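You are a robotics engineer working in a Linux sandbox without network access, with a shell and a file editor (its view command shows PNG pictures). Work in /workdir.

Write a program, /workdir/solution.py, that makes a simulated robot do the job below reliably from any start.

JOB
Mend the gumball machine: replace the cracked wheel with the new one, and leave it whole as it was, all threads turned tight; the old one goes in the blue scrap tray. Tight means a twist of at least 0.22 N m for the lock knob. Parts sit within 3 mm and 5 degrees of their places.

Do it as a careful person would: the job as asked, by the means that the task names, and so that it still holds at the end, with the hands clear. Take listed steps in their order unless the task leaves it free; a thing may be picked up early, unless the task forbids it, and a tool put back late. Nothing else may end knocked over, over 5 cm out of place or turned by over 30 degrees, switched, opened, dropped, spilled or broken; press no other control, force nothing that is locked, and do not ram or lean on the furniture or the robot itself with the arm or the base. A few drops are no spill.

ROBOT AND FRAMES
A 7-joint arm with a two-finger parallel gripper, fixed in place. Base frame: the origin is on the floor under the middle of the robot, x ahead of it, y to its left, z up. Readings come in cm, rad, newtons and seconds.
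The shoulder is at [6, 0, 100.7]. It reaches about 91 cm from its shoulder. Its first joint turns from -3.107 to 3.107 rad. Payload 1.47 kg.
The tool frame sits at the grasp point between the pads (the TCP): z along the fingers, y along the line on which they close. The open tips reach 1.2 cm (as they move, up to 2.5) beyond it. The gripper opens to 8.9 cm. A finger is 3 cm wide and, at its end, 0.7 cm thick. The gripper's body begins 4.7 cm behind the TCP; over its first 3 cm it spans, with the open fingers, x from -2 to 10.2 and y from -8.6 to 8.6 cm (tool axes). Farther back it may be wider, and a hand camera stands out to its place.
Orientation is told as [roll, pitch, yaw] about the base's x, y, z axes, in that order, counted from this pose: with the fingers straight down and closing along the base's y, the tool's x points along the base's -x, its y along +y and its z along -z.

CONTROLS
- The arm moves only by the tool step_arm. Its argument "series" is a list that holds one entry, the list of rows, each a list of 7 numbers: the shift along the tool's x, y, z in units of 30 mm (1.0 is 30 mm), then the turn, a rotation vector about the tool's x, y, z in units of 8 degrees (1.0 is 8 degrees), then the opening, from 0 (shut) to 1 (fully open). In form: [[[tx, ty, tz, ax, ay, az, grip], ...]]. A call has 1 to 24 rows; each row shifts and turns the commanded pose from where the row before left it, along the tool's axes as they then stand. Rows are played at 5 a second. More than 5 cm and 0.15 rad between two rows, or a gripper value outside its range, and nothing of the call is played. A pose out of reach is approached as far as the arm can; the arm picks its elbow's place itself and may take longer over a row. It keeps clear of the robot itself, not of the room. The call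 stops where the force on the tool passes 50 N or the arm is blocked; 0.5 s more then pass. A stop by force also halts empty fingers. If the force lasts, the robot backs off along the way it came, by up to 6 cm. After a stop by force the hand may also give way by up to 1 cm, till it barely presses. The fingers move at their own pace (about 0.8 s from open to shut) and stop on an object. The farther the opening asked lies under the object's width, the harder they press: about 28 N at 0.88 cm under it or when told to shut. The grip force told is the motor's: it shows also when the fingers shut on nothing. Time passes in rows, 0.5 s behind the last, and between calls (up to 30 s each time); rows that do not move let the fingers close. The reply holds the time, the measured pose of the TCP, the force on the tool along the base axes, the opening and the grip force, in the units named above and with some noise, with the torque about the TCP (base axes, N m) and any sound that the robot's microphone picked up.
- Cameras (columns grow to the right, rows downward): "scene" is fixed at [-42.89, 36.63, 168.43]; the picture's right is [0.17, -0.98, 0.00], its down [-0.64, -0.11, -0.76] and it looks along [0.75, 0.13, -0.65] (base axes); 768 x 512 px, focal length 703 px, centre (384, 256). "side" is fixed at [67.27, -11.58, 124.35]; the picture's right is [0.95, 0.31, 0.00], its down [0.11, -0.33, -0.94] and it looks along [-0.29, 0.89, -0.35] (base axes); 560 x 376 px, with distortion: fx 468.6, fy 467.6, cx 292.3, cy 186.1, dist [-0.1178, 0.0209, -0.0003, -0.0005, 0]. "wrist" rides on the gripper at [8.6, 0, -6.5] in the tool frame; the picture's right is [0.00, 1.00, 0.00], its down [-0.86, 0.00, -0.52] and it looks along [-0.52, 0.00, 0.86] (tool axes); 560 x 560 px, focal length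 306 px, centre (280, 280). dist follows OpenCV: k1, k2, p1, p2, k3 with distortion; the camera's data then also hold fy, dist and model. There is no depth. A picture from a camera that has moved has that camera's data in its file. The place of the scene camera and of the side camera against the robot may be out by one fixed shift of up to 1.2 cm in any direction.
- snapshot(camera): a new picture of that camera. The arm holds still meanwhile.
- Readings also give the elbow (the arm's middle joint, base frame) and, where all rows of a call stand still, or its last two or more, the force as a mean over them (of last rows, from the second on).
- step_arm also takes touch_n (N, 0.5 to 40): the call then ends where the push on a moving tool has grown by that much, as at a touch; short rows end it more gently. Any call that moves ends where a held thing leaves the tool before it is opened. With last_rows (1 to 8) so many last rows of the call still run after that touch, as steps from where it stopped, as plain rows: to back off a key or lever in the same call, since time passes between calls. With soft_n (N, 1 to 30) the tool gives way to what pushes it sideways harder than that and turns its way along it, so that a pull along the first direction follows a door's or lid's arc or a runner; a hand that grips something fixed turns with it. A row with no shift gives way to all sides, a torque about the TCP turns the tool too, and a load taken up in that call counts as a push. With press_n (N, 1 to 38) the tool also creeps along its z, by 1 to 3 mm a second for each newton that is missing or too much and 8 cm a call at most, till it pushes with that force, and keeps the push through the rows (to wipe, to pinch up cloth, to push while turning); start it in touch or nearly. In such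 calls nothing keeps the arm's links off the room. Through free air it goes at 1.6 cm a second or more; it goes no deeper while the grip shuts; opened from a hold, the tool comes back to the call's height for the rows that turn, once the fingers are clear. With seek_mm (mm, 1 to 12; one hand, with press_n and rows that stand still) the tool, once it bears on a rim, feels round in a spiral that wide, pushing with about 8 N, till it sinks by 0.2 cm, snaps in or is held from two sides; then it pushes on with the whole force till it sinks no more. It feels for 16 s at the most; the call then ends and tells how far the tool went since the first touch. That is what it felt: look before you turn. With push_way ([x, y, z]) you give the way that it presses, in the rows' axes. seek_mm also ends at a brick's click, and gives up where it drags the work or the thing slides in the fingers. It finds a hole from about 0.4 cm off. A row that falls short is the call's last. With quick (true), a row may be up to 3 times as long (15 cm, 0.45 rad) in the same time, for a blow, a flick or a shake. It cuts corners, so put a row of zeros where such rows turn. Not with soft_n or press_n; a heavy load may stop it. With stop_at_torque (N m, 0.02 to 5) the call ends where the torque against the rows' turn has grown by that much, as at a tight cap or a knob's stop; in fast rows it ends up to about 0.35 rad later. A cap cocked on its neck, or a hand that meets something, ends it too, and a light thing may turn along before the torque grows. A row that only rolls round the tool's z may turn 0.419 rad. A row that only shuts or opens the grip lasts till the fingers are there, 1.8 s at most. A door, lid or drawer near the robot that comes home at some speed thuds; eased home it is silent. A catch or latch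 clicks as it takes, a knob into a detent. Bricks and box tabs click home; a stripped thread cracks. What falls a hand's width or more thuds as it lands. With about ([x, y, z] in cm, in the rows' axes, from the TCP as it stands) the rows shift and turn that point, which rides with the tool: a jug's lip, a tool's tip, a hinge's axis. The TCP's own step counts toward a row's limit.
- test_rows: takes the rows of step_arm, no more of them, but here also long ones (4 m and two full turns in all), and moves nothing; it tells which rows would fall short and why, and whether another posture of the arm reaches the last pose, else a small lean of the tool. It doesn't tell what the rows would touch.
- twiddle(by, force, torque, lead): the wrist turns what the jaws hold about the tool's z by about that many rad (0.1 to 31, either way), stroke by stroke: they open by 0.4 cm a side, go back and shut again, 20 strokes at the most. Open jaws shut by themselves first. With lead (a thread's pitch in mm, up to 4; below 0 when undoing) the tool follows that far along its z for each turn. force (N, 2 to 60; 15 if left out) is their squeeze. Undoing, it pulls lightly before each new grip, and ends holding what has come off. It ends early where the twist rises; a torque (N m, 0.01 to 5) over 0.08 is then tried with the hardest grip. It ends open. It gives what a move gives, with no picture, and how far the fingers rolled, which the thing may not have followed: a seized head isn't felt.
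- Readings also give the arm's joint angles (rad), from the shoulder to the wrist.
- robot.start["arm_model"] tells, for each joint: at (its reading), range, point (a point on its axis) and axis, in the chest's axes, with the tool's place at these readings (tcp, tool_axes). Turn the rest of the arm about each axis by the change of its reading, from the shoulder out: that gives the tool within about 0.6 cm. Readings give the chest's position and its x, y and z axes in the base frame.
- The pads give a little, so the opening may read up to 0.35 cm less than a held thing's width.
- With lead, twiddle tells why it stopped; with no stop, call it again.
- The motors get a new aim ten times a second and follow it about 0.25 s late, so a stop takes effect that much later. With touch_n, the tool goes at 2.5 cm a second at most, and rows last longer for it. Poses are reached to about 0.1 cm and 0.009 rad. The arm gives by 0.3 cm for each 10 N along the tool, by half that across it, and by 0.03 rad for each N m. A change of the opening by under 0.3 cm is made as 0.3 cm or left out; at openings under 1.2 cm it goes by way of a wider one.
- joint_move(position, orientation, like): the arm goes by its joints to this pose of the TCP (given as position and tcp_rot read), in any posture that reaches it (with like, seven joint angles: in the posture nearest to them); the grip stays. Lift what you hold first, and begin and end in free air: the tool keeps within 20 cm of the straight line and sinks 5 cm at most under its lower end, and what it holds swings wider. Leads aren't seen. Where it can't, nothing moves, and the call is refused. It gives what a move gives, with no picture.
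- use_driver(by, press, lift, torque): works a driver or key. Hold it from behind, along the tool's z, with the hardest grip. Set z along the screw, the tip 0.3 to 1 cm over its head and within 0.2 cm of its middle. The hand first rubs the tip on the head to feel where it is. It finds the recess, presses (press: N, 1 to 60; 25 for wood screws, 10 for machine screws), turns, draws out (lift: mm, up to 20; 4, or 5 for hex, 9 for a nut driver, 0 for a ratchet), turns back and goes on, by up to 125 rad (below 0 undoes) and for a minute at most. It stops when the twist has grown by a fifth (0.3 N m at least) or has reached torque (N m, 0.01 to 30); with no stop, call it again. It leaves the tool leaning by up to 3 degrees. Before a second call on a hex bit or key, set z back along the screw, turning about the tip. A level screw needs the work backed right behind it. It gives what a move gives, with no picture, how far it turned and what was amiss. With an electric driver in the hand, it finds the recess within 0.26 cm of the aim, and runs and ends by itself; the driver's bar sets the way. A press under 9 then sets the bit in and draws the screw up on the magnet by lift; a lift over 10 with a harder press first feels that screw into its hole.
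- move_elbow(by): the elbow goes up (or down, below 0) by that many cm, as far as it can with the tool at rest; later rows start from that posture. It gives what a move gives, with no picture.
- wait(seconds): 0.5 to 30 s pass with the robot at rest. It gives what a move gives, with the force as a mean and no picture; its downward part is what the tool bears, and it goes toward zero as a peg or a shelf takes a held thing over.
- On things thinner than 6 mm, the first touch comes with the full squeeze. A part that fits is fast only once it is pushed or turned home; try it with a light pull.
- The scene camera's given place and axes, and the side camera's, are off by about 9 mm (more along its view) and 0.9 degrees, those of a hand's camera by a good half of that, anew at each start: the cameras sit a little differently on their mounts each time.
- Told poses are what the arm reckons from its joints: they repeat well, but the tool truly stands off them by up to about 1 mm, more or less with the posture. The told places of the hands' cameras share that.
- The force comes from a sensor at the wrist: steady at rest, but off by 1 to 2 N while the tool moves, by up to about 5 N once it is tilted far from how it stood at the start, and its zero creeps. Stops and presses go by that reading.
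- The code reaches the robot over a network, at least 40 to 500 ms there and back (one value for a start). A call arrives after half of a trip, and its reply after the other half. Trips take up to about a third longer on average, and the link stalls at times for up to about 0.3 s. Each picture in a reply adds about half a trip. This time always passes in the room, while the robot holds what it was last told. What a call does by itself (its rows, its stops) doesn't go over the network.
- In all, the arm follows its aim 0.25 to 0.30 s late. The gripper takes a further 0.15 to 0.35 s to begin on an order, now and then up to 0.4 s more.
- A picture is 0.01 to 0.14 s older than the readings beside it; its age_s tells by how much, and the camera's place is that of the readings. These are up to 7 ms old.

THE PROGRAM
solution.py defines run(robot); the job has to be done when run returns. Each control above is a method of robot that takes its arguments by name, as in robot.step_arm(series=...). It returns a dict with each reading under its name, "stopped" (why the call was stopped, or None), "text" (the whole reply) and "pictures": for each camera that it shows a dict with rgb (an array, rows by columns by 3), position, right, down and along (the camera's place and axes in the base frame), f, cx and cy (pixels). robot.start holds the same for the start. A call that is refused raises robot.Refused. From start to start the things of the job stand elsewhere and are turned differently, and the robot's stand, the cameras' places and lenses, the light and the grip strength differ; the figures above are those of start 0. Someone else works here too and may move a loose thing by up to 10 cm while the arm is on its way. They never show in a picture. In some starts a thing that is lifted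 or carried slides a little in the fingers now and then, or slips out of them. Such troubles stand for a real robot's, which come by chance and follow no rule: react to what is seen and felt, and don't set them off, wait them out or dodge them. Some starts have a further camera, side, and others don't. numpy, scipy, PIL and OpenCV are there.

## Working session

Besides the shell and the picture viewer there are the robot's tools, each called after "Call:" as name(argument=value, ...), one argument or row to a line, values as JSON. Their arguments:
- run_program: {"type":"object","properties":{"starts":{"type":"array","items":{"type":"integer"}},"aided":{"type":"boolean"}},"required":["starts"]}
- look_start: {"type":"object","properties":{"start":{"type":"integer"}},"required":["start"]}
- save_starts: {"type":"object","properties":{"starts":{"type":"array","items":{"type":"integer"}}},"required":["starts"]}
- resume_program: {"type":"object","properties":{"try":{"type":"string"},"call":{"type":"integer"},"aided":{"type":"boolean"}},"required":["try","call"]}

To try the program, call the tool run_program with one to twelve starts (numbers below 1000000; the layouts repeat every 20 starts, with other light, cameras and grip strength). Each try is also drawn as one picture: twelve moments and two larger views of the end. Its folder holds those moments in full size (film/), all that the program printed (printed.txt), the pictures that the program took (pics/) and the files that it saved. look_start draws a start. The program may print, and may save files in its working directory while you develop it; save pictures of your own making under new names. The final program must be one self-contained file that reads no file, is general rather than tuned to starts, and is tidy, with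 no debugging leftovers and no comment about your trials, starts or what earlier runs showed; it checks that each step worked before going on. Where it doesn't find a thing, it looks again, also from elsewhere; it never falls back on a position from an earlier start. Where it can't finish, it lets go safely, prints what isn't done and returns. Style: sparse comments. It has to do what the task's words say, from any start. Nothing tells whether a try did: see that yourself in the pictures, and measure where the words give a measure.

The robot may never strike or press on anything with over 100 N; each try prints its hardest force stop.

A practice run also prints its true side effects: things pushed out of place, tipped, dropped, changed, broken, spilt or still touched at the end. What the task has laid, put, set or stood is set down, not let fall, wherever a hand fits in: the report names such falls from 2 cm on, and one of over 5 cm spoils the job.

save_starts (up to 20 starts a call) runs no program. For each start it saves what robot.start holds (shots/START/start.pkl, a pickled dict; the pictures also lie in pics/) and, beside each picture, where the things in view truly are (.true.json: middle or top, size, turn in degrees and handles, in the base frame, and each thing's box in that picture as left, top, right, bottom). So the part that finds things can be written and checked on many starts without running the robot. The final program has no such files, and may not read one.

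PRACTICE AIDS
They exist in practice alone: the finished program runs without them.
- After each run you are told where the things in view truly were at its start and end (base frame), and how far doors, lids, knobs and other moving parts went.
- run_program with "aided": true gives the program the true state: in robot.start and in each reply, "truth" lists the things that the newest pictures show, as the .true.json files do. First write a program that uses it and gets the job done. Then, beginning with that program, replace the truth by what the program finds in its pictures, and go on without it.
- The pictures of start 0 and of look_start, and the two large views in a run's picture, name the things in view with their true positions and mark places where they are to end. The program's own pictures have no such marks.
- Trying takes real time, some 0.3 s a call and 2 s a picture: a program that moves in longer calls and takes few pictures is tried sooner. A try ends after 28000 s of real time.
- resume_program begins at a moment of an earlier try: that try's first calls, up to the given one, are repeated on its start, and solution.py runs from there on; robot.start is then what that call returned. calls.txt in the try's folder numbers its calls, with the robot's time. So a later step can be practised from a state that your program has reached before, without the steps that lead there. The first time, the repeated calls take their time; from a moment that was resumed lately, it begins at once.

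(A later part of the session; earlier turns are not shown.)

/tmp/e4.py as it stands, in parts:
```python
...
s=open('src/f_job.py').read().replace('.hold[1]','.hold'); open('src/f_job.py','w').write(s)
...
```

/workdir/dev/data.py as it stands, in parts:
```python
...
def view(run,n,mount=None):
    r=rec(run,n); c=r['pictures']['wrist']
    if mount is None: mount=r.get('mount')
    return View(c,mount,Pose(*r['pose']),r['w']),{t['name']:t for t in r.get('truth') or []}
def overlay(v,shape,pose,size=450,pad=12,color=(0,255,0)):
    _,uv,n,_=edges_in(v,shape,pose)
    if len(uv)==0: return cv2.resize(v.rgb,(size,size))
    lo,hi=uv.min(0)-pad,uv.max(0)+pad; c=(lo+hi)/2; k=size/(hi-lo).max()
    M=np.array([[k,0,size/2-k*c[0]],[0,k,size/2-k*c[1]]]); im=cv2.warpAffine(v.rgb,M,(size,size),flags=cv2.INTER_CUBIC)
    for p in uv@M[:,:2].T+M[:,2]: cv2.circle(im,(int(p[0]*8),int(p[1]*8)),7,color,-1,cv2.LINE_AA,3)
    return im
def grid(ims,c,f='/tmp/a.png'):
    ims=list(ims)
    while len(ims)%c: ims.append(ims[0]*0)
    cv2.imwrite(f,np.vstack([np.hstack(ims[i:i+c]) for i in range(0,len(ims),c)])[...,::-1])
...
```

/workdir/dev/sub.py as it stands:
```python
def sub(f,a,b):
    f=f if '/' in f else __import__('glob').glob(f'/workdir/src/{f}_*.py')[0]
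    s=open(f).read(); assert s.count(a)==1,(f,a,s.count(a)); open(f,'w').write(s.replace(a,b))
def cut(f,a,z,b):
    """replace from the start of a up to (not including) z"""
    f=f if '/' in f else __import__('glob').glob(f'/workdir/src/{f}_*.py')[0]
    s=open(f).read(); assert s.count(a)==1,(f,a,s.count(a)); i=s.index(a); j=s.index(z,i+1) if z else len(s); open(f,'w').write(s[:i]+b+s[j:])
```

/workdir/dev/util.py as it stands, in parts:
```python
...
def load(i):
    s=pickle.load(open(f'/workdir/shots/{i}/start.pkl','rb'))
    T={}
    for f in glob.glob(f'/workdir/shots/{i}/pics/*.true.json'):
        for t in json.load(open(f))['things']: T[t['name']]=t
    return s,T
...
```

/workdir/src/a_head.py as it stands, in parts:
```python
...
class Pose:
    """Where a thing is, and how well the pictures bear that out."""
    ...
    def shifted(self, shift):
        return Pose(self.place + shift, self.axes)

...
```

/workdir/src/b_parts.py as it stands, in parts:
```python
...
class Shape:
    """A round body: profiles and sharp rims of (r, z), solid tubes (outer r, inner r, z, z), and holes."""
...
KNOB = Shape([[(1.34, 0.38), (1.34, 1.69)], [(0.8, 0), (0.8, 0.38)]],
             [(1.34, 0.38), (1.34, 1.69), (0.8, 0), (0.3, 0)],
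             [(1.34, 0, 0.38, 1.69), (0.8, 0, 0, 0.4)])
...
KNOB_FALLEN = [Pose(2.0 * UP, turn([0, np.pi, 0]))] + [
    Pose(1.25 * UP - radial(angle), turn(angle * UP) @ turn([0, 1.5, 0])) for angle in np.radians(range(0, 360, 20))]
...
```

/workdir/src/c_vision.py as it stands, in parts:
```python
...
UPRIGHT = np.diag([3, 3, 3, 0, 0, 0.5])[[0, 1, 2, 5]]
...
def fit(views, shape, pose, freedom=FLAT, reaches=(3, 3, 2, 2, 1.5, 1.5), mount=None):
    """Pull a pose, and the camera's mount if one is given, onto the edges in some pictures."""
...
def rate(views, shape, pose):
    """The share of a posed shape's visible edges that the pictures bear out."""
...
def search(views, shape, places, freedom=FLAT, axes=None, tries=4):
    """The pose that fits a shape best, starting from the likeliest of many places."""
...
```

```bash
cd /workdir && for s in 0 1 3 8; do echo == $s; awk '/DROP/{f=1} f' runs/038_start$s/log.txt | grep -E "DROP|study ->|tumble|FLIP|grasp|release|>.*stopped|let_go|find_spot" | sed -E 's/lock knob//; s/ERR \[[^]]*\]//; s/ +/ /g' | cut -c1-150 | head -42; done
```

```text
== 0
 163 DROP 0 0 5
 180 study -> False [35.19 60.02 73.99] sc 0.31 yaw -77 lean 0.0 (true yaw 65.0 tilt 140) mid [35.19 60.02 74.99]
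 192 study -> False [23.4 51.83 73.99] sc 0.25 yaw -77 lean 0.0 (true yaw 65.0 tilt 140) mid [23.4 51.83 74.99]
 206 study -> False [23.85 53.12 75.28] sc 0.20 yaw 140 lean 86.5 (true yaw 65.0 tilt 140) mid [23.08 53.76 75.34]
 222 study -> False [56.89 48.96 75.33] sc 0.17 yaw -40 lean 84.8 (true yaw 65.0 tilt 140) mid [57.65 48.32 75.42]
 238 study -> False [31.11 65.43 74.39] sc 0.25 yaw -77 lean 0.0 (true yaw 65.0 tilt 140) mid [31.11 65.43 75.39]
 252 study -> False [22.85 69.85 74.39] sc 0.23 yaw -77 lean 0.0 (true yaw 65.0 tilt 140) mid [22.85 69.85 75.39]
 266 study -> False [22.29 50.63 73.99] sc 0.19 yaw -77 lean 0.0 (true yaw 65.0 tilt 140) mid [22.29 50.63 74.99]
 281 study -> False [55.54 53.38 75.35] sc 0.20 yaw 58 lean 86.2 (true yaw 65.0 tilt 140) mid [56.08 54.23 75.42]
 300 study -> False [41.86 60.01 75.23] sc 0.22 yaw 159 lean 86.5 (true yaw 65.0 tilt 140) mid [40.93 60.37 75.29]
 310 let_go 
== 1
 171 DROP 0 0 5
 192 study -> True [18.23 64.76 74. ] sc 0.60 yaw -154 lean 0.0 (true yaw 109.0 tilt 0) mid [18.23 64.76 75. ]
 205 grasp -> True w 2.65 F [0.1 0.2 0. ] hold [-0.06 0. 2.82] g 28.6
 207 find_spot -> [18.08 64.73 74. ]
 210 DROP 1 -1.1 2
 230 study -> False [ 6.63 62.74 75.22] sc 0.23 yaw 139 lean 85.0 (true yaw -175.0 tilt 85) mid [ 5.87 63.39 75.3 ]
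 245 study -> True [18.02 67.93 75.26] sc 0.51 yaw 97 lean 85.3 (true yaw -175.0 tilt 85) mid [17.9 68.92 75.34]
 245 tumble 
 253 grasp -> True w 2.69 F [0.6 0.1 0.1] hold [-1.93 0. 1.54] g 28.6
 254 find_spot -> [18.08 64.73 74. ]
 263 > [16.95, 64.67, 76.74] F [-0.1, 0.4, 0.2] w 2.69 stopped in row 13: the force on the tool changed by as much as was asked; the commanded pose no
 263 release [18.1 64.75 74.06] sc 0.00 yaw -175 lean 0.2 (true yaw 73.0 tilt 19) F [-0.1 0.4 0.2]
 288 study -> True [17.62 64.81 74. ] sc 0.63 yaw -175 lean 0.0 (true yaw 71.0 tilt 0) mid [17.62 64.81 75. ]
 302 grasp -> True w 2.69 F [ 0.4 -0.2 0.4] hold [0.02 0. 2.85] g 28.6
 304 find_spot -> [18.08 64.73 74. ]
 309 DROP 2 -0.6 4
 332 study -> True [16.62 74.95 74. ] sc 0.64 yaw 70 lean 0.0 (true yaw -73.0 tilt 0) mid [16.62 74.95 75. ]
 348 grasp -> True w 2.65 F [0.4 0.5 0.6] hold [-1.75 -0. 2.65] g 28.6
 349 find_spot -> [18.08 64.73 74. ]
 359 > [18.57, 64.46, 77.13] F [0.4, 0.3, 0.3] w 2.65 stopped in row 13: the force on the tool changed by as much as was asked; the commanded pose now
 359 release [18.05 64.83 73.99] sc 0.00 yaw 143 lean 0.3 (true yaw 0.0 tilt 0) F [0.4 0.3 0.3]
 377 grasp -> True w 2.65 F [0.3 0.4 0.2] hold [0.04 0. 2.83] g 28.6
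 378 find_spot -> [18.08 64.73 74. ]
 382 DROP 3 -1.1 2
 402 study -> True [15.02 60.78 75.25] sc 0.56 yaw 77 lean 85.0 (true yaw 169.0 tilt 85) mid [15.25 61.75 75.33]
 402 FLIP
 402 tumble 
 412 grasp -> True w 2.5 F [0.1 0.5 0.9] hold [0.26 0. 3.31] g 28.6
 413 find_spot -> [18.08 64.73 74. ]
 423 > [17.47, 64.82, 76.96] F [0.1, -0.1, 0.8] w 2.5 stopped in row 14: the force on the tool changed by as much as was asked; the commanded pose now
 423 release [18.05 64.77 73.75] sc 0.00 yaw -5 lean 0.1 (true yaw -117.0 tilt 170) F [ 0.1 -0.1 0.8]
 442 study -> True [18.9 64.62 74. ] sc 0.68 yaw -5 lean 0.0 (true yaw -117.0 tilt 180) mid [18.9 64.62 75. ]
 456 grasp -> True w 2.69 F [0.3 0.4 0.5] hold [-0.02 -0. 2.86] g 28.6
 458 find_spot -> [18.08 64.73 74. ]
 461 DROP 4 -1.1 2
 481 study -> True [19.03 64.74 74. ] sc 0.63 yaw -16 lean 0.0 (true yaw -73.0 tilt 0) mid [19.03 64.74 75. ]
 494 grasp -> True w 2.69 F [0.2 0.3 0.4] hold [ 0.07 -0. 2.84] g 28.6
 516 > [52.95, 39.63, 95.81] F [-1.7, -2.9, -0.2] w 2.69 stopped in row 7: the force on the tool changed by as much as was asked; the commanded pose n
 522 grasp -> True w 2.69 F [ 0.3 -0.9 0. ] hold [-0.02 0. 2.82] g 28.6
 535 grasp -> True w 2.65 F [-1.3 -2.6 0.8] hold [-0.01 0. 2.73] g 28.6
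 549 grasp -> True w 2.69 F [-0.3 0.6 0. ] hold [ 0.02 -0. 2.73] g 28.6
 563 grasp -> True w 2.65 F [-1. -2.3 0.4] hold [-0.03 0. 2.81] g 28.6
== 3
== 8
 183 DROP 0 0 5
 207 study -> True [19.49 55. 74. ] sc 0.60 yaw 151 lean 0.0 (true yaw 43.0 tilt 0) mid [19.49 55. 75. ]
 222 grasp -> True w 2.67 F [-0.5 -0.1 0.6] hold [ 0.05 -0. 2.86] g 24.4
 228 DROP 1 -1.1 2
 251 study -> True [22.78 61.48 74. ] sc 0.67 yaw 28 lean 0.0 (true yaw 87.0 tilt 180) mid [22.78 61.48 75. ]
 262 > [22.93, 61.73, 80.27] F [-0.3, -0.2, 0.7] w 4.35 stopped in row 6: the force on the tool changed by as much as was asked; the commanded pose no
 272 > [22.83, 61.59, 79.73] F [-0.3, -0.9, 1.5] w 4.35 stopped in row 5: the force on the tool changed by as much as was asked; the commanded pose no
 282 > [22.74, 61.39, 79.45] F [0.2, 0.3, 0.5] w 4.35 stopped in row 6: the force on the tool changed by as much as was asked; the commanded pose now 
 294 > [22.75, 61.55, 79.35] F [-0.3, -0.2, 0.4] w 4.35 stopped in row 6: the force on the tool changed by as much as was asked; the commanded pose no
 306 > [22.85, 61.55, 79.14] F [-0.3, 0.0, 0.3] w 4.35 stopped in row 3: the force on the tool changed by as much as was asked; the commanded pose now
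 318 > [22.69, 61.42, 78.77] F [-0.4, 0.0, 0.0] w 4.35 stopped in row 2: the force on the tool changed by as much as was asked; the commanded pose now
 320 let_go 
```

```bash
cd /workdir && tail -4 runs/038_start3/log.txt | cut -c1-200; for s in 11 12 15 17; do echo == $s; awk '/DROP/{f=1} f' runs/038_start$s/log.txt | grep -E "DROP|study ->|tumble|FLIP|grasp|release|>.*stopped|let_go" | sed -E 's/lock knob//; s/ERR \[[^]]*\]//; s/ +/ /g' | cut -c1-140 | head -22; done; sed -n '/^ 251/,/^ 283/p' runs/038_start8/log.txt | cut -c1-150
```

```text
 166     roll -4.57 T 0.00 z 96.6 F [ 0.3  0.4 -0.7] k 166.0 93.9 m -44.0 
 169     roll 0.70 T -0.01 z 97.28 F [-0.2  0.1 -0.7] k 126.0 94.6 m -44.0 
 173    > [51.34, 43.23, 96.84] F [0.2, 0.0, -0.1] w 0.0 stopped in row 16: the held thing left the tool; the commanded pose is now the measured one heard: thud
 174  let_go 
== 11
 145 DROP 0 0 5
 162 study -> True [40.19 48.58 74.06] sc 0.67 yaw -162 lean 0.0 (true yaw 98.0 tilt 0) mid [40.19 48.58 75.06]
 176 grasp -> True w 2.66 F [-0.4 -0.2 0.1] hold [ 0.1 -0. 2.81] g 24.4
 184 DROP 1 -1.1 2
 203 study -> True [50.71 39.19 74.06] sc 0.73 yaw 149 lean 0.0 (true yaw -47.0 tilt 180) mid [50.71 39.19 75.06]
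 216 grasp -> True w 2.63 F [-0.2 0.1 0.4] hold [-0.09 0. 2.81] g 24.4
 223 DROP 2 -0.6 4
 246 study -> False [58.13 49.81 75.28] sc 0.19 yaw -120 lean 86.0 (true yaw -98.0 tilt 180) mid [57.63 48.95 75.35]
 260 study -> False [33.08 53.72 74.46] sc 0.24 yaw 2 lean 0.0 (true yaw -98.0 tilt 180) mid [33.08 53.72 75.46]
 274 study -> False [57.75 28.97 75.31] sc 0.23 yaw 40 lean 86.4 (true yaw -98.0 tilt 180) mid [58.52 29.62 75.38]
 290 study -> False [40.38 25.2 75.44] sc 0.25 yaw 102 lean 85.9 (true yaw -98.0 tilt 180) mid [40.18 26.18 75.51]
 310 study -> False [46.78 33.73 74.06] sc 0.17 yaw 2 lean 0.0 (true yaw -98.0 tilt 180) mid [46.78 33.73 75.06]
 326 study -> False [44.79 30.19 75.39] sc 0.21 yaw -63 lean 86.5 (true yaw -98.0 tilt 180) mid [45.23 29.29 75.45]
 347 study -> False [45.93 36.37 75.33] sc 0.23 yaw -21 lean 86.1 (true yaw -98.0 tilt 180) mid [46.86 36.02 75.4 ]
 361 study -> False [50.06 37.1 75.32] sc 0.19 yaw -122 lean 86.5 (true yaw -98.0 tilt 180) mid [49.54 36.25 75.38]
 373 let_go 
== 12
 160 DROP 0 0 5
 177 study -> True [39.77 32.57 73.78] sc 0.67 yaw 171 lean 0.0 (true yaw 81.0 tilt 0) mid [39.77 32.57 74.78]
 190 grasp -> True w 2.64 F [ 0. -0.2 0.7] hold [-0. -0. 2.79] g 28.5
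 198 DROP 1 -1.1 2
 222 study -> True [41.81 31.88 75.07] sc 0.58 yaw -164 lean 85.5 (true yaw -78.0 tilt 85) mid [40.85 31.61 75.15]
 222 tumble 
 231 grasp -> True w 2.67 F [0.2 0.1 0.3] hold [-1.14 -0. 2.78] g 28.5
 244 > [39.24, 31.97, 76.69] F [0.5, 0.2, 0.8] w 2.67 stopped in row 13: the force on the tool changed by as much as was asked; the commande
 244 release [39.96 32.67 73.77] sc 0.00 yaw -136 lean 0.2 (true yaw 111.0 tilt 1) F [0.5 0.2 0.8]
 266 study -> True [40.4 33.01 73.78] sc 0.69 yaw -136 lean 0.0 (true yaw 109.0 tilt 0) mid [40.4 33.01 74.78]
 279 grasp -> True w 2.64 F [0.1 0.3 0.4] hold [-0.11 0. 2.81] g 28.5
 286 DROP 2 -0.6 4
 307 study -> True [43.88 36.3 74.96] sc 0.49 yaw 117 lean 85.2 (true yaw -156.0 tilt 85) mid [43.42 37.19 75.04]
 307 tumble 
 307 let_go 
== 15
 154 DROP 0 0 5
 178 study -> True [48.37 45.49 73.86] sc 0.70 yaw 96 lean 0.0 (true yaw 4.0 tilt 180) mid [48.37 45.49 74.86]
 193 grasp -> True w 2.66 F [0.2 0.2 0.2] hold [0.01 0. 2.84] g 28.4
 202 DROP 1 -1.1 2
 224 study -> True [20.52 56.97 73.86] sc 0.59 yaw 125 lean 0.0 (true yaw -159.0 tilt 0) mid [20.52 56.97 74.86]
 238 grasp -> True w 2.66 F [-0.1 0.2 -0.3] hold [0.01 0. 2.81] g 28.4
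 239 > [20.56, 56.9, 79.62] F [0.0, 0.1, -0.6] w 0.0 stopped in row 3: the held thing left the tool; the commanded pose is now the measured 
 240 let_go 
== 17
 162 DROP 0 0 5
 183 study -> True [48.09 50.6 73.97] sc 0.72 yaw 100 lean 0.0 (true yaw -8.0 tilt 0) mid [48.09 50.6 74.97]
 198 grasp -> True w 2.65 F [-0.1 0.2 0.1] hold [ 0.03 -0. 2.81] g 28.6
 204 DROP 1 -1.1 2
 224 study -> True [48.58 57.1 73.97] sc 0.71 yaw -17 lean 0.0 (true yaw -101.0 tilt 180) mid [48.58 57.1 74.97]
 240 grasp -> True w 2.69 F [-0.3 0.1 0.1] hold [-1.63 0. 2.76] g 28.6
 249 > [40.15, 53.73, 77.04] F [-0.2, 0.1, 0.0] w 2.69 stopped in row 13: the force on the tool changed by as much as was asked; the command
 249 release [40.99 53.66 73.94] sc 0.00 yaw -53 lean 0.2 (true yaw -137.0 tilt 180) F [-0.2 0.1 0. ]
 270 grasp -> True w 2.69 F [ 0. 0.3 -0.1] hold [ 0.08 -0. 2.77] g 28.6
 277 DROP 2 -0.6 4
 299 study -> True [54.69 56.05 73.97] sc 0.74 yaw -94 lean 0.0 (true yaw 148.0 tilt 180) mid [54.69 56.05 74.97]
 314 grasp -> True w 2.65 F [-0.5 0.3 1.4] hold [-0.9 0. 3.09] g 28.6
 324 > [40.64, 53.72, 77.16] F [-0.2, 0.7, -0.2] w 2.65 stopped in row 13: the force on the tool changed by as much as was asked; the comman
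 324 release [41.02 53.66 73.92] sc 0.00 yaw -176 lean 0.2 (true yaw 66.0 tilt 180) F [-0.2 0.7 -0.2]
 351 grasp -> True w 2.69 F [ 0.1 0.7 -0.2] hold [ 0.06 -0. 2.82] g 28.6
 355 DROP 3 -1.1 2
 374 study -> False [47.72 64.64 75.19] sc 0.19 yaw 60 lean 85.9 (true yaw 76.0 tilt 85) mid [48.22 65.5 75.26]
 389 study -> True [53.27 55.18 75.23] sc 0.68 yaw 167 lean 85.2 (true yaw 76.0 tilt 85) mid [52.3 55.4 75.31]
 389 FLIP
 389 tumble 
 389 let_go 
 251       look s18 [23.69 60.52 80.34] j [ 1.9  1.  -0.9  1.4  0.6  1.1 -1.5]
 251    study -> True lock knob [22.78 61.48 74.  ] sc 0.67 yaw 28 lean 0.0 ERR [ 0.08 -0.02  0.  ] (true yaw 87.0 tilt 180) mid [22.78 61.48 75.  ]
 251  take lock knob
 256     look s19 [22.82 61.49 89.02] j [ 1.8  0.8 -0.8  1.3  0.6  1.2 -1.9]
 256   note_part -> True lock knob [22.76 61.46 74.  ] sc 0.74 yaw 28 lean 0.0 ERR [ 0.06 -0.04  0.  ] (true yaw 87.0 tilt 180)
 259     look s20 [22.78 61.45 81.29] j [ 1.8  0.9 -0.8  1.4  0.6  1.1 -1.9]
 259   note_part -> True lock knob [22.75 61.49 74.  ] sc 0.69 yaw 28 lean 0.0 ERR [ 0.05 -0.01  0.  ] (true yaw 87.0 tilt 180)
 262     > [22.93, 61.73, 80.27] F [-0.3, -0.2, 0.7] w 4.35 stopped in row 6: the force on the tool changed by as much as was asked; the commanded pos
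 266     look s21 [22.81 61.51 88.88] j [ 1.8  0.8 -0.8  1.3  0.6  1.2 -1.9]
 266   note_part -> True lock knob [22.78 61.46 74.  ] sc 0.76 yaw 28 lean 0.0 ERR [ 0.08 -0.04  0.  ] (true yaw 87.0 tilt 180)
 269     look s22 [22.82 61.48 81.25] j [ 1.8  0.9 -0.7  1.4  0.6  1.1 -1.9]
 269   note_part -> True lock knob [22.75 61.48 74.  ] sc 0.69 yaw 28 lean 0.0 ERR [ 0.05 -0.02  0.  ] (true yaw 87.0 tilt 180)
 272     > [22.83, 61.59, 79.73] F [-0.3, -0.9, 1.5] w 4.35 stopped in row 5: the force on the tool changed by as much as was asked; the commanded pos
 277     look s23 [22.75 61.41 88.98] j [ 1.8  0.8 -0.8  1.3  0.6  1.2 -1.9]
 277   note_part -> True lock knob [22.77 61.49 74.  ] sc 0.76 yaw 28 lean 0.0 ERR [ 0.07 -0.01  0.  ] (true yaw 87.0 tilt 180)
 280     look s24 [22.74 61.37 81.33] j [ 1.8  0.9 -0.7  1.4  0.6  1.1 -1.9]
 280   note_part -> True lock knob [22.74 61.47 74.  ] sc 0.70 yaw 28 lean 0.0 ERR [ 0.04 -0.03  0.  ] (true yaw 87.0 tilt 180)
 282     > [22.74, 61.39, 79.45] F [0.2, 0.3, 0.5] w 4.35 stopped in row 6: the force on the tool changed by as much as was asked; the commanded pose 
 287     look s25 [22.78 61.47 88.98] j [ 1.8  0.8 -0.8  1.3  0.5  1.2 -1.9]
 287   note_part -> True lock knob [22.78 61.47 74.  ] sc 0.78 yaw 28 lean 0.0 ERR [ 0.08 -0.03  0.  ] (true yaw 87.0 tilt 180)
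 292     look s26 [22.74 61.43 81.32] j [ 1.8  0.9 -0.7  1.4  0.6  1.1 -1.9]
 292   note_part -> True lock knob [22.75 61.47 74.  ] sc 0.68 yaw 28 lean 0.0 ERR [ 0.05 -0.03  0.  ] (true yaw 87.0 tilt 180)
 294     > [22.75, 61.55, 79.35] F [-0.3, -0.2, 0.4] w 4.35 stopped in row 6: the force on the tool changed by as much as was asked; the commanded pos
 299     look s27 [22.82 61.42 89.07] j [ 1.8  0.8 -0.8  1.3  0.5  1.2 -1.9]
 299   note_part -> True lock knob [22.78 61.47 74.  ] sc 0.76 yaw 28 lean 0.0 ERR [ 0.08 -0.03  0.  ] (true yaw 87.0 tilt 180)
 302     look s28 [22.81 61.4  81.46] j [ 1.8  0.9 -0.7  1.4  0.6  1.1 -1.9]
 302   note_part -> True lock knob [22.76 61.46 74.  ] sc 0.71 yaw 28 lean 0.0 ERR [ 0.06 -0.04  0.  ] (true yaw 87.0 tilt 180)
 306     > [22.85, 61.55, 79.14] F [-0.3, 0.0, 0.3] w 4.35 stopped in row 3: the force on the tool changed by as much as was asked; the commanded pose
 311     look s29 [22.74 61.38 88.95] j [ 1.8  0.8 -0.7  1.3  0.5  1.2 -1.8]
 311   note_part -> True lock knob [22.78 61.45 74.  ] sc 0.77 yaw 28 lean 0.0 ERR [ 0.08 -0.05  0.  ] (true yaw 87.0 tilt 180)
 314     look s30 [22.69 61.35 81.27] j [ 1.8  0.9 -0.7  1.4  0.6  1.1 -1.9]
 314   note_part -> True lock knob [22.75 61.46 74.  ] sc 0.70 yaw 28 lean 0.0 ERR [ 0.05 -0.04  0.  ] (true yaw 87.0 tilt 180)
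 318     > [22.69, 61.42, 78.77] F [-0.4, 0.0, 0.0] w 4.35 stopped in row 2: the force on the tool changed by as much as was asked; the commanded pose
 320  let_go 
```

View /workdir/runs/038_start8/film.png

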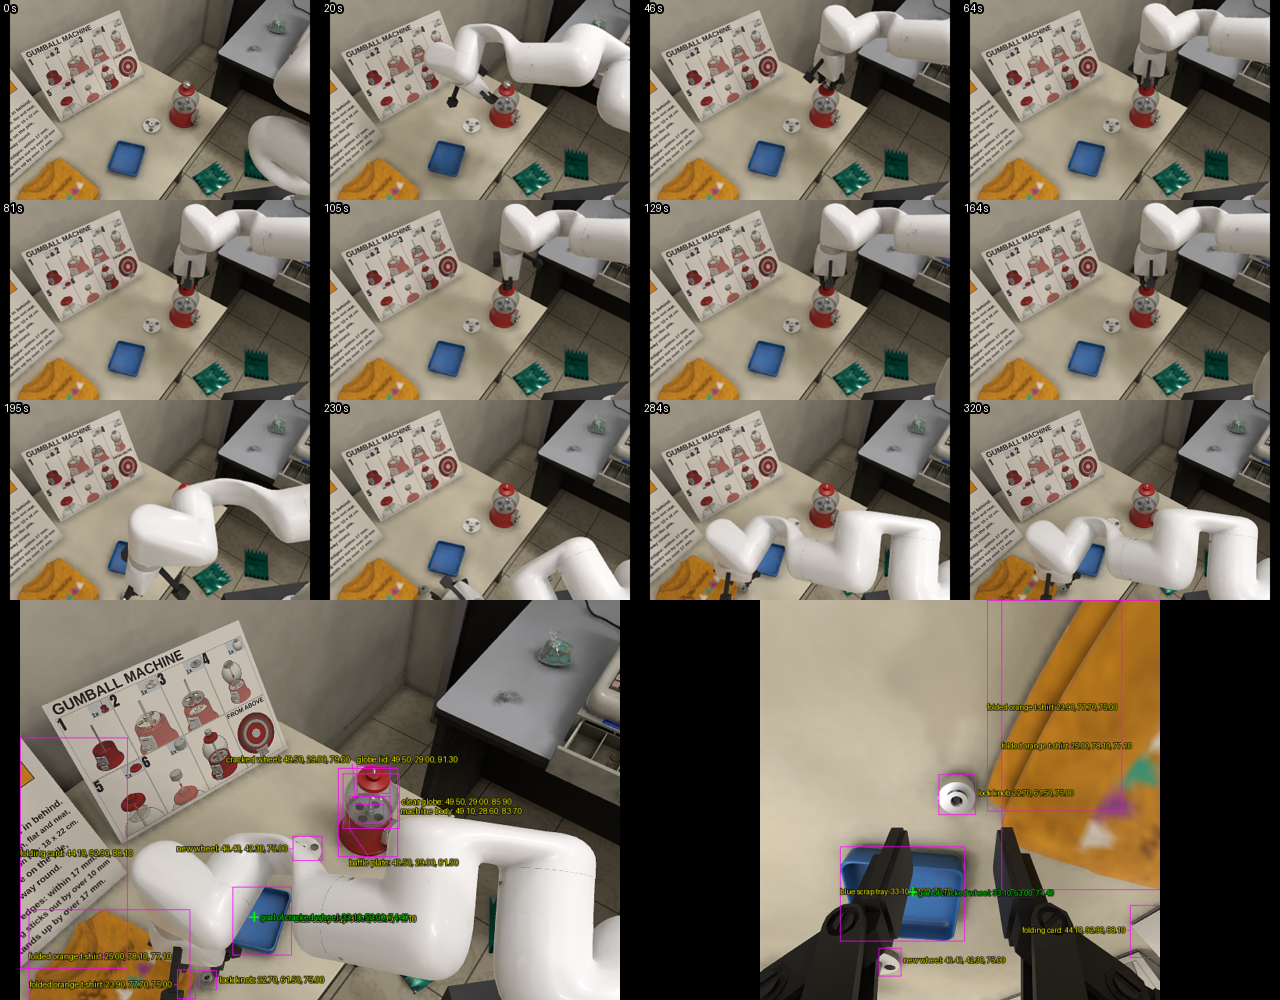

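```bash
cd /workdir && cat > /tmp/v.py <<'E'
import sys,re; sys.path.insert(0,'dev')
from data import *
BOSS=Shape([[(0.8,0),(0.8,0.38)]],[(0.8,0),(0.3,0)],KNOB.solids)
ims=[]
for d in sorted(glob.glob('runs/038_*')):
    run='38_'+d.split('start')[1]; looks=[]
    for l in open(d+'/log.txt'):
        m=re.search(r'look s(\d+)',l)
        if m: looks.append(int(m[1]))
        m=re.search(r'study -> True lock knob \[([^\]]*)\].*tilt (\d+)',l)
        if m and int(m[2]) in (0,180):
            V=[view(run,n)[0] for n in looks[-3:]]; p=np.array(m[1].split(),float)
            up=fit(V,KNOB,Pose(p)); r=KNOB_FALLEN[0]; dn=fit(V,KNOB,r.shifted(p),UPRIGHT)
            print(run,m[2],'%.2f %.2f boss %.2f'%(up.score,dn.score,rate(V,BOSS,dn)),dn.place-p)
            if m[2]=='180' and len(ims)<6: ims+=[overlay(v,KNOB,dn,300) for v in V]
grid(ims,3)
E
python3 /tmp/v.py
```

```text
38_1 0 0.59 0.48 boss 0.16 [-0.04  0.    2.15]
38_1 0 0.63 0.48 boss 0.17 [-0.02 -0.    2.1 ]
38_1 0 0.62 0.50 boss 0.19 [-0.02 -0.02  2.12]
38_1 180 0.68 0.62 boss 0.48 [0.   0.01 2.05]
38_1 0 0.62 0.49 boss 0.16 [-0.03 -0.    2.13]
38_11 0 0.67 0.57 boss 0.21 [-0.04  0.01  2.15]
38_11 180 0.73 0.70 boss 0.57 [ 0.02 -0.02  2.01]
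38_12 0 0.67 0.52 boss 0.18 [-0.02  0.01  2.12]
38_12 0 0.69 0.53 boss 0.18 [-0.02  0.01  2.13]
38_15 180 0.69 0.65 boss 0.54 [ 0.01 -0.    2.03]
38_15 0 0.59 0.52 boss 0.22 [-0.04  0.01  2.16]
38_17 0 0.72 0.56 boss 0.22 [-0.02  0.01  2.11]
38_17 180 0.71 0.68 boss 0.53 [0.03 0.01 2.01]
38_17 180 0.75 0.72 boss 0.55 [ 0.02 -0.01  2.03]
38_8 0 0.59 0.46 boss 0.16 [-0.03 -0.    2.1 ]
38_8 180 0.67 0.63 boss 0.52 [0.01 0.   2.05]
```

View /tmp/a.png

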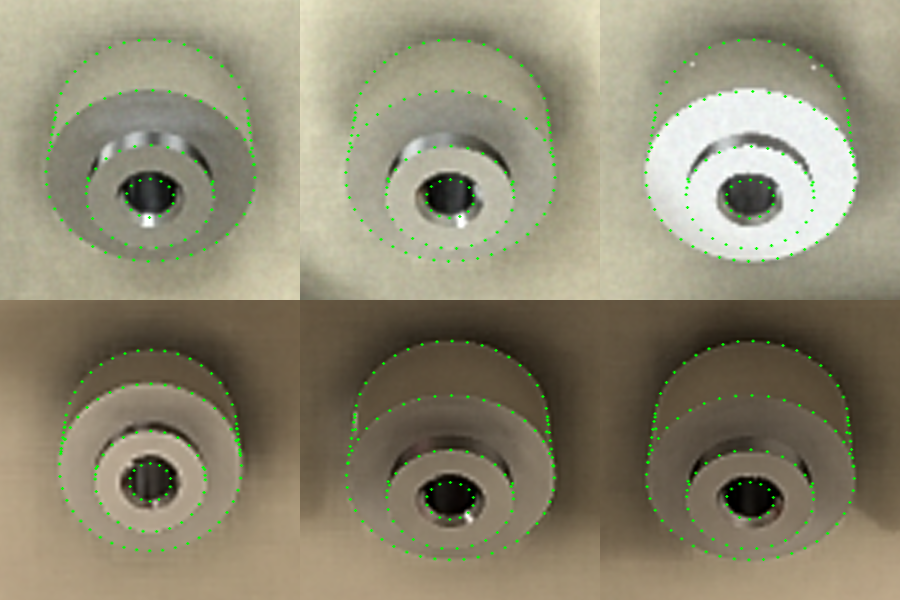

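```bash
cd /workdir && python3 - <<'E'
import sys; sys.path.insert(0,'dev')
from sub import *
sub('b','(1.34, 1.69), (0.8, 0), (0.3, 0)],','(1.34, 1.69), (0.8, 0.38), (0.8, 0), (0.41, 0)],')
E
sed -i 's/\[(0.8,0),(0.3,0)\],KNOB/[(0.8,0),(0.41,0),(0.8,0.38)],KNOB/' /tmp/v.py; python3 /tmp/v.py | sort -k2,2n
```

```text
38_1 0 0.59 0.46 boss 0.19 [-0.04 -0.    2.15]
38_1 0 0.62 0.45 boss 0.16 [-0.03 -0.    2.13]
38_1 0 0.62 0.47 boss 0.21 [-0.02 -0.02  2.13]
38_1 0 0.63 0.44 boss 0.17 [-0.01 -0.    2.1 ]
38_11 0 0.67 0.55 boss 0.25 [-0.04  0.01  2.15]
38_12 0 0.67 0.49 boss 0.20 [-0.02  0.01  2.12]
38_12 0 0.69 0.50 boss 0.19 [-0.02  0.01  2.13]
38_15 0 0.59 0.49 boss 0.22 [-0.04  0.01  2.16]
38_17 0 0.72 0.53 boss 0.23 [-0.02  0.01  2.11]
38_8 0 0.59 0.43 boss 0.18 [-0.02 -0.    2.09]
38_1 180 0.68 0.64 boss 0.56 [0.   0.   2.06]
38_11 180 0.73 0.73 boss 0.67 [ 0.02 -0.02  2.01]
38_15 180 0.69 0.62 boss 0.50 [ 0.01 -0.    2.04]
38_17 180 0.71 0.69 boss 0.59 [0.03 0.01 2.03]
38_17 180 0.75 0.72 boss 0.61 [ 0.02 -0.01  2.04]
38_8 180 0.67 0.64 boss 0.58 [0.01 0.   2.06]
```

```bash
cd /workdir && tail -7 runs/038_start0/log.txt | cut -c1-170; tail -7 runs/038_start11/log.txt | cut -c1-170; python3 - <<'E'
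import pickle,glob
s=pickle.load(open(sorted(glob.glob('/workdir/shots/*/start.pkl'))[0],'rb'))
for j in s['arm_model']['joints'] if 'joints' in s['arm_model'] else s['arm_model'].items(): print(j)
E
grep -h "look s" runs/036_*/log.txt | sed -E 's/.* j \[//; s/\]//' | python3 -c "
import sys,numpy as np
a=np.array([[float(x) for x in l.split()] for l in sys.stdin]); print(a.min(0),a.max(0),np.percentile(a,[2,98],axis=0))"
```

```text
 287    study [41.   59.34 73.99] sc 0.36 yaw -77 lean 0.0 ERR [ 6.2  -0.76  0.59] (true yaw 65.0 tilt 140)
 293       look s37 [42.07 60.15 86.86] j [ 0.9  0.8  0.2  1.2 -0.2  1.1 -2.6]
 297       look s38 [42.28 59.13 83.85] j [ 1.   0.8  0.   1.2 -0.1  1.  -1.9]
 300       look s39 [41.68 58.17 82.37] j [ 1.1  0.9 -0.1  1.2 -0.   1.  -1.1]
 300    study -> False lock knob [41.86 60.01 75.23] sc 0.22 yaw 159 lean 86.5 ERR [ 7.06 -0.09  1.83] (true yaw 65.0 tilt 140) mid [40.93 60.37 75.29]
 300    study [69.38 63.44 73.99] sc 0.31 yaw -77 lean 0.0 ERR [34.58  3.34  0.59] (true yaw 65.0 tilt 140)
 310  let_go 
 352       look s47 [51.43 36.16 88.36] j [ 1.3  0.5 -0.7  1.8  0.4  0.9 -3. ]
 356       look s48 [51.28 35.2  80.36] j [ 1.4  0.7 -0.8  1.8  0.5  0.8 -2.3]
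 361       look s49 [50.54 34.5  87.43] j [ 1.5  0.7 -1.   1.7  0.6  1.1 -1.5]
 361    study -> False lock knob [50.06 37.1  75.32] sc 0.19 yaw -122 lean 86.5 ERR [-61.14  -0.9   75.32] (true yaw -98.0 tilt 180) mid [49.54 36.25 75.38]
 367      look s50 [ 30.59  16.3  101.41] j [ 3.   0.9 -2.6  2.5  0.4  1.3 -2.9]
 367    study [63.82 45.08 74.06] sc 0.32 yaw 2 lean 0.0 ERR [-47.38   7.08  74.06] (true yaw -98.0 tilt 180)
 373  let_go 
('at', [0.48834, 0.02339, 0.06458, 1.61076, -0.00122, 1.50779, -2.58797])
('range', [[-3.05433, 3.05433], [-2.02458, 2.05949], [-3.05433, 3.05433], [-0.05236, 3.15905], [-3.05433, 3.05433], [-1.65806, 3.10669], [-3.05433, 3.05433]])
('point', [[6.0, 0.0, 0.0], [6.0, 0.0, 0.0], [6.61, 0.32, 29.29], [11.07, 3.08, 29.17], [40.58, 21.28, 34.74], [40.58, 21.28, 34.74], [47.05, 25.27, 25.03]])
('axis', [[0.0, 0.0, 1.0], [-0.4692, 0.8831, 0.0], [0.0207, 0.011, 0.9997], [-0.5252, 0.851, 0.0015], [0.8492, 0.5242, -0.0633], [-0.5253, 0.8509, 0.0002], [-0.0003, 0.0001, -1.0]])
('slides', [False, False, False, False, False, False, False])
('tcp', [47.04, 25.27, 10.06])
('tool_axes', [[-1.0, 0.0005, 0.0003], [0.0005, 1.0, 0.0001], [-0.0003, 0.0001, -1.0]])
[ 0.1 -0.8 -0.7  1.1 -1.7 -0.  -2.8] [ 1.8  1.   0.9  2.8  0.6  1.8 -0.4] [[ 0.2  -0.4  -0.4   1.2  -1.5   0.4  -2.6 ]
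 [ 1.4   0.9   0.76  2.6   0.1   1.5  -0.8 ]]
```

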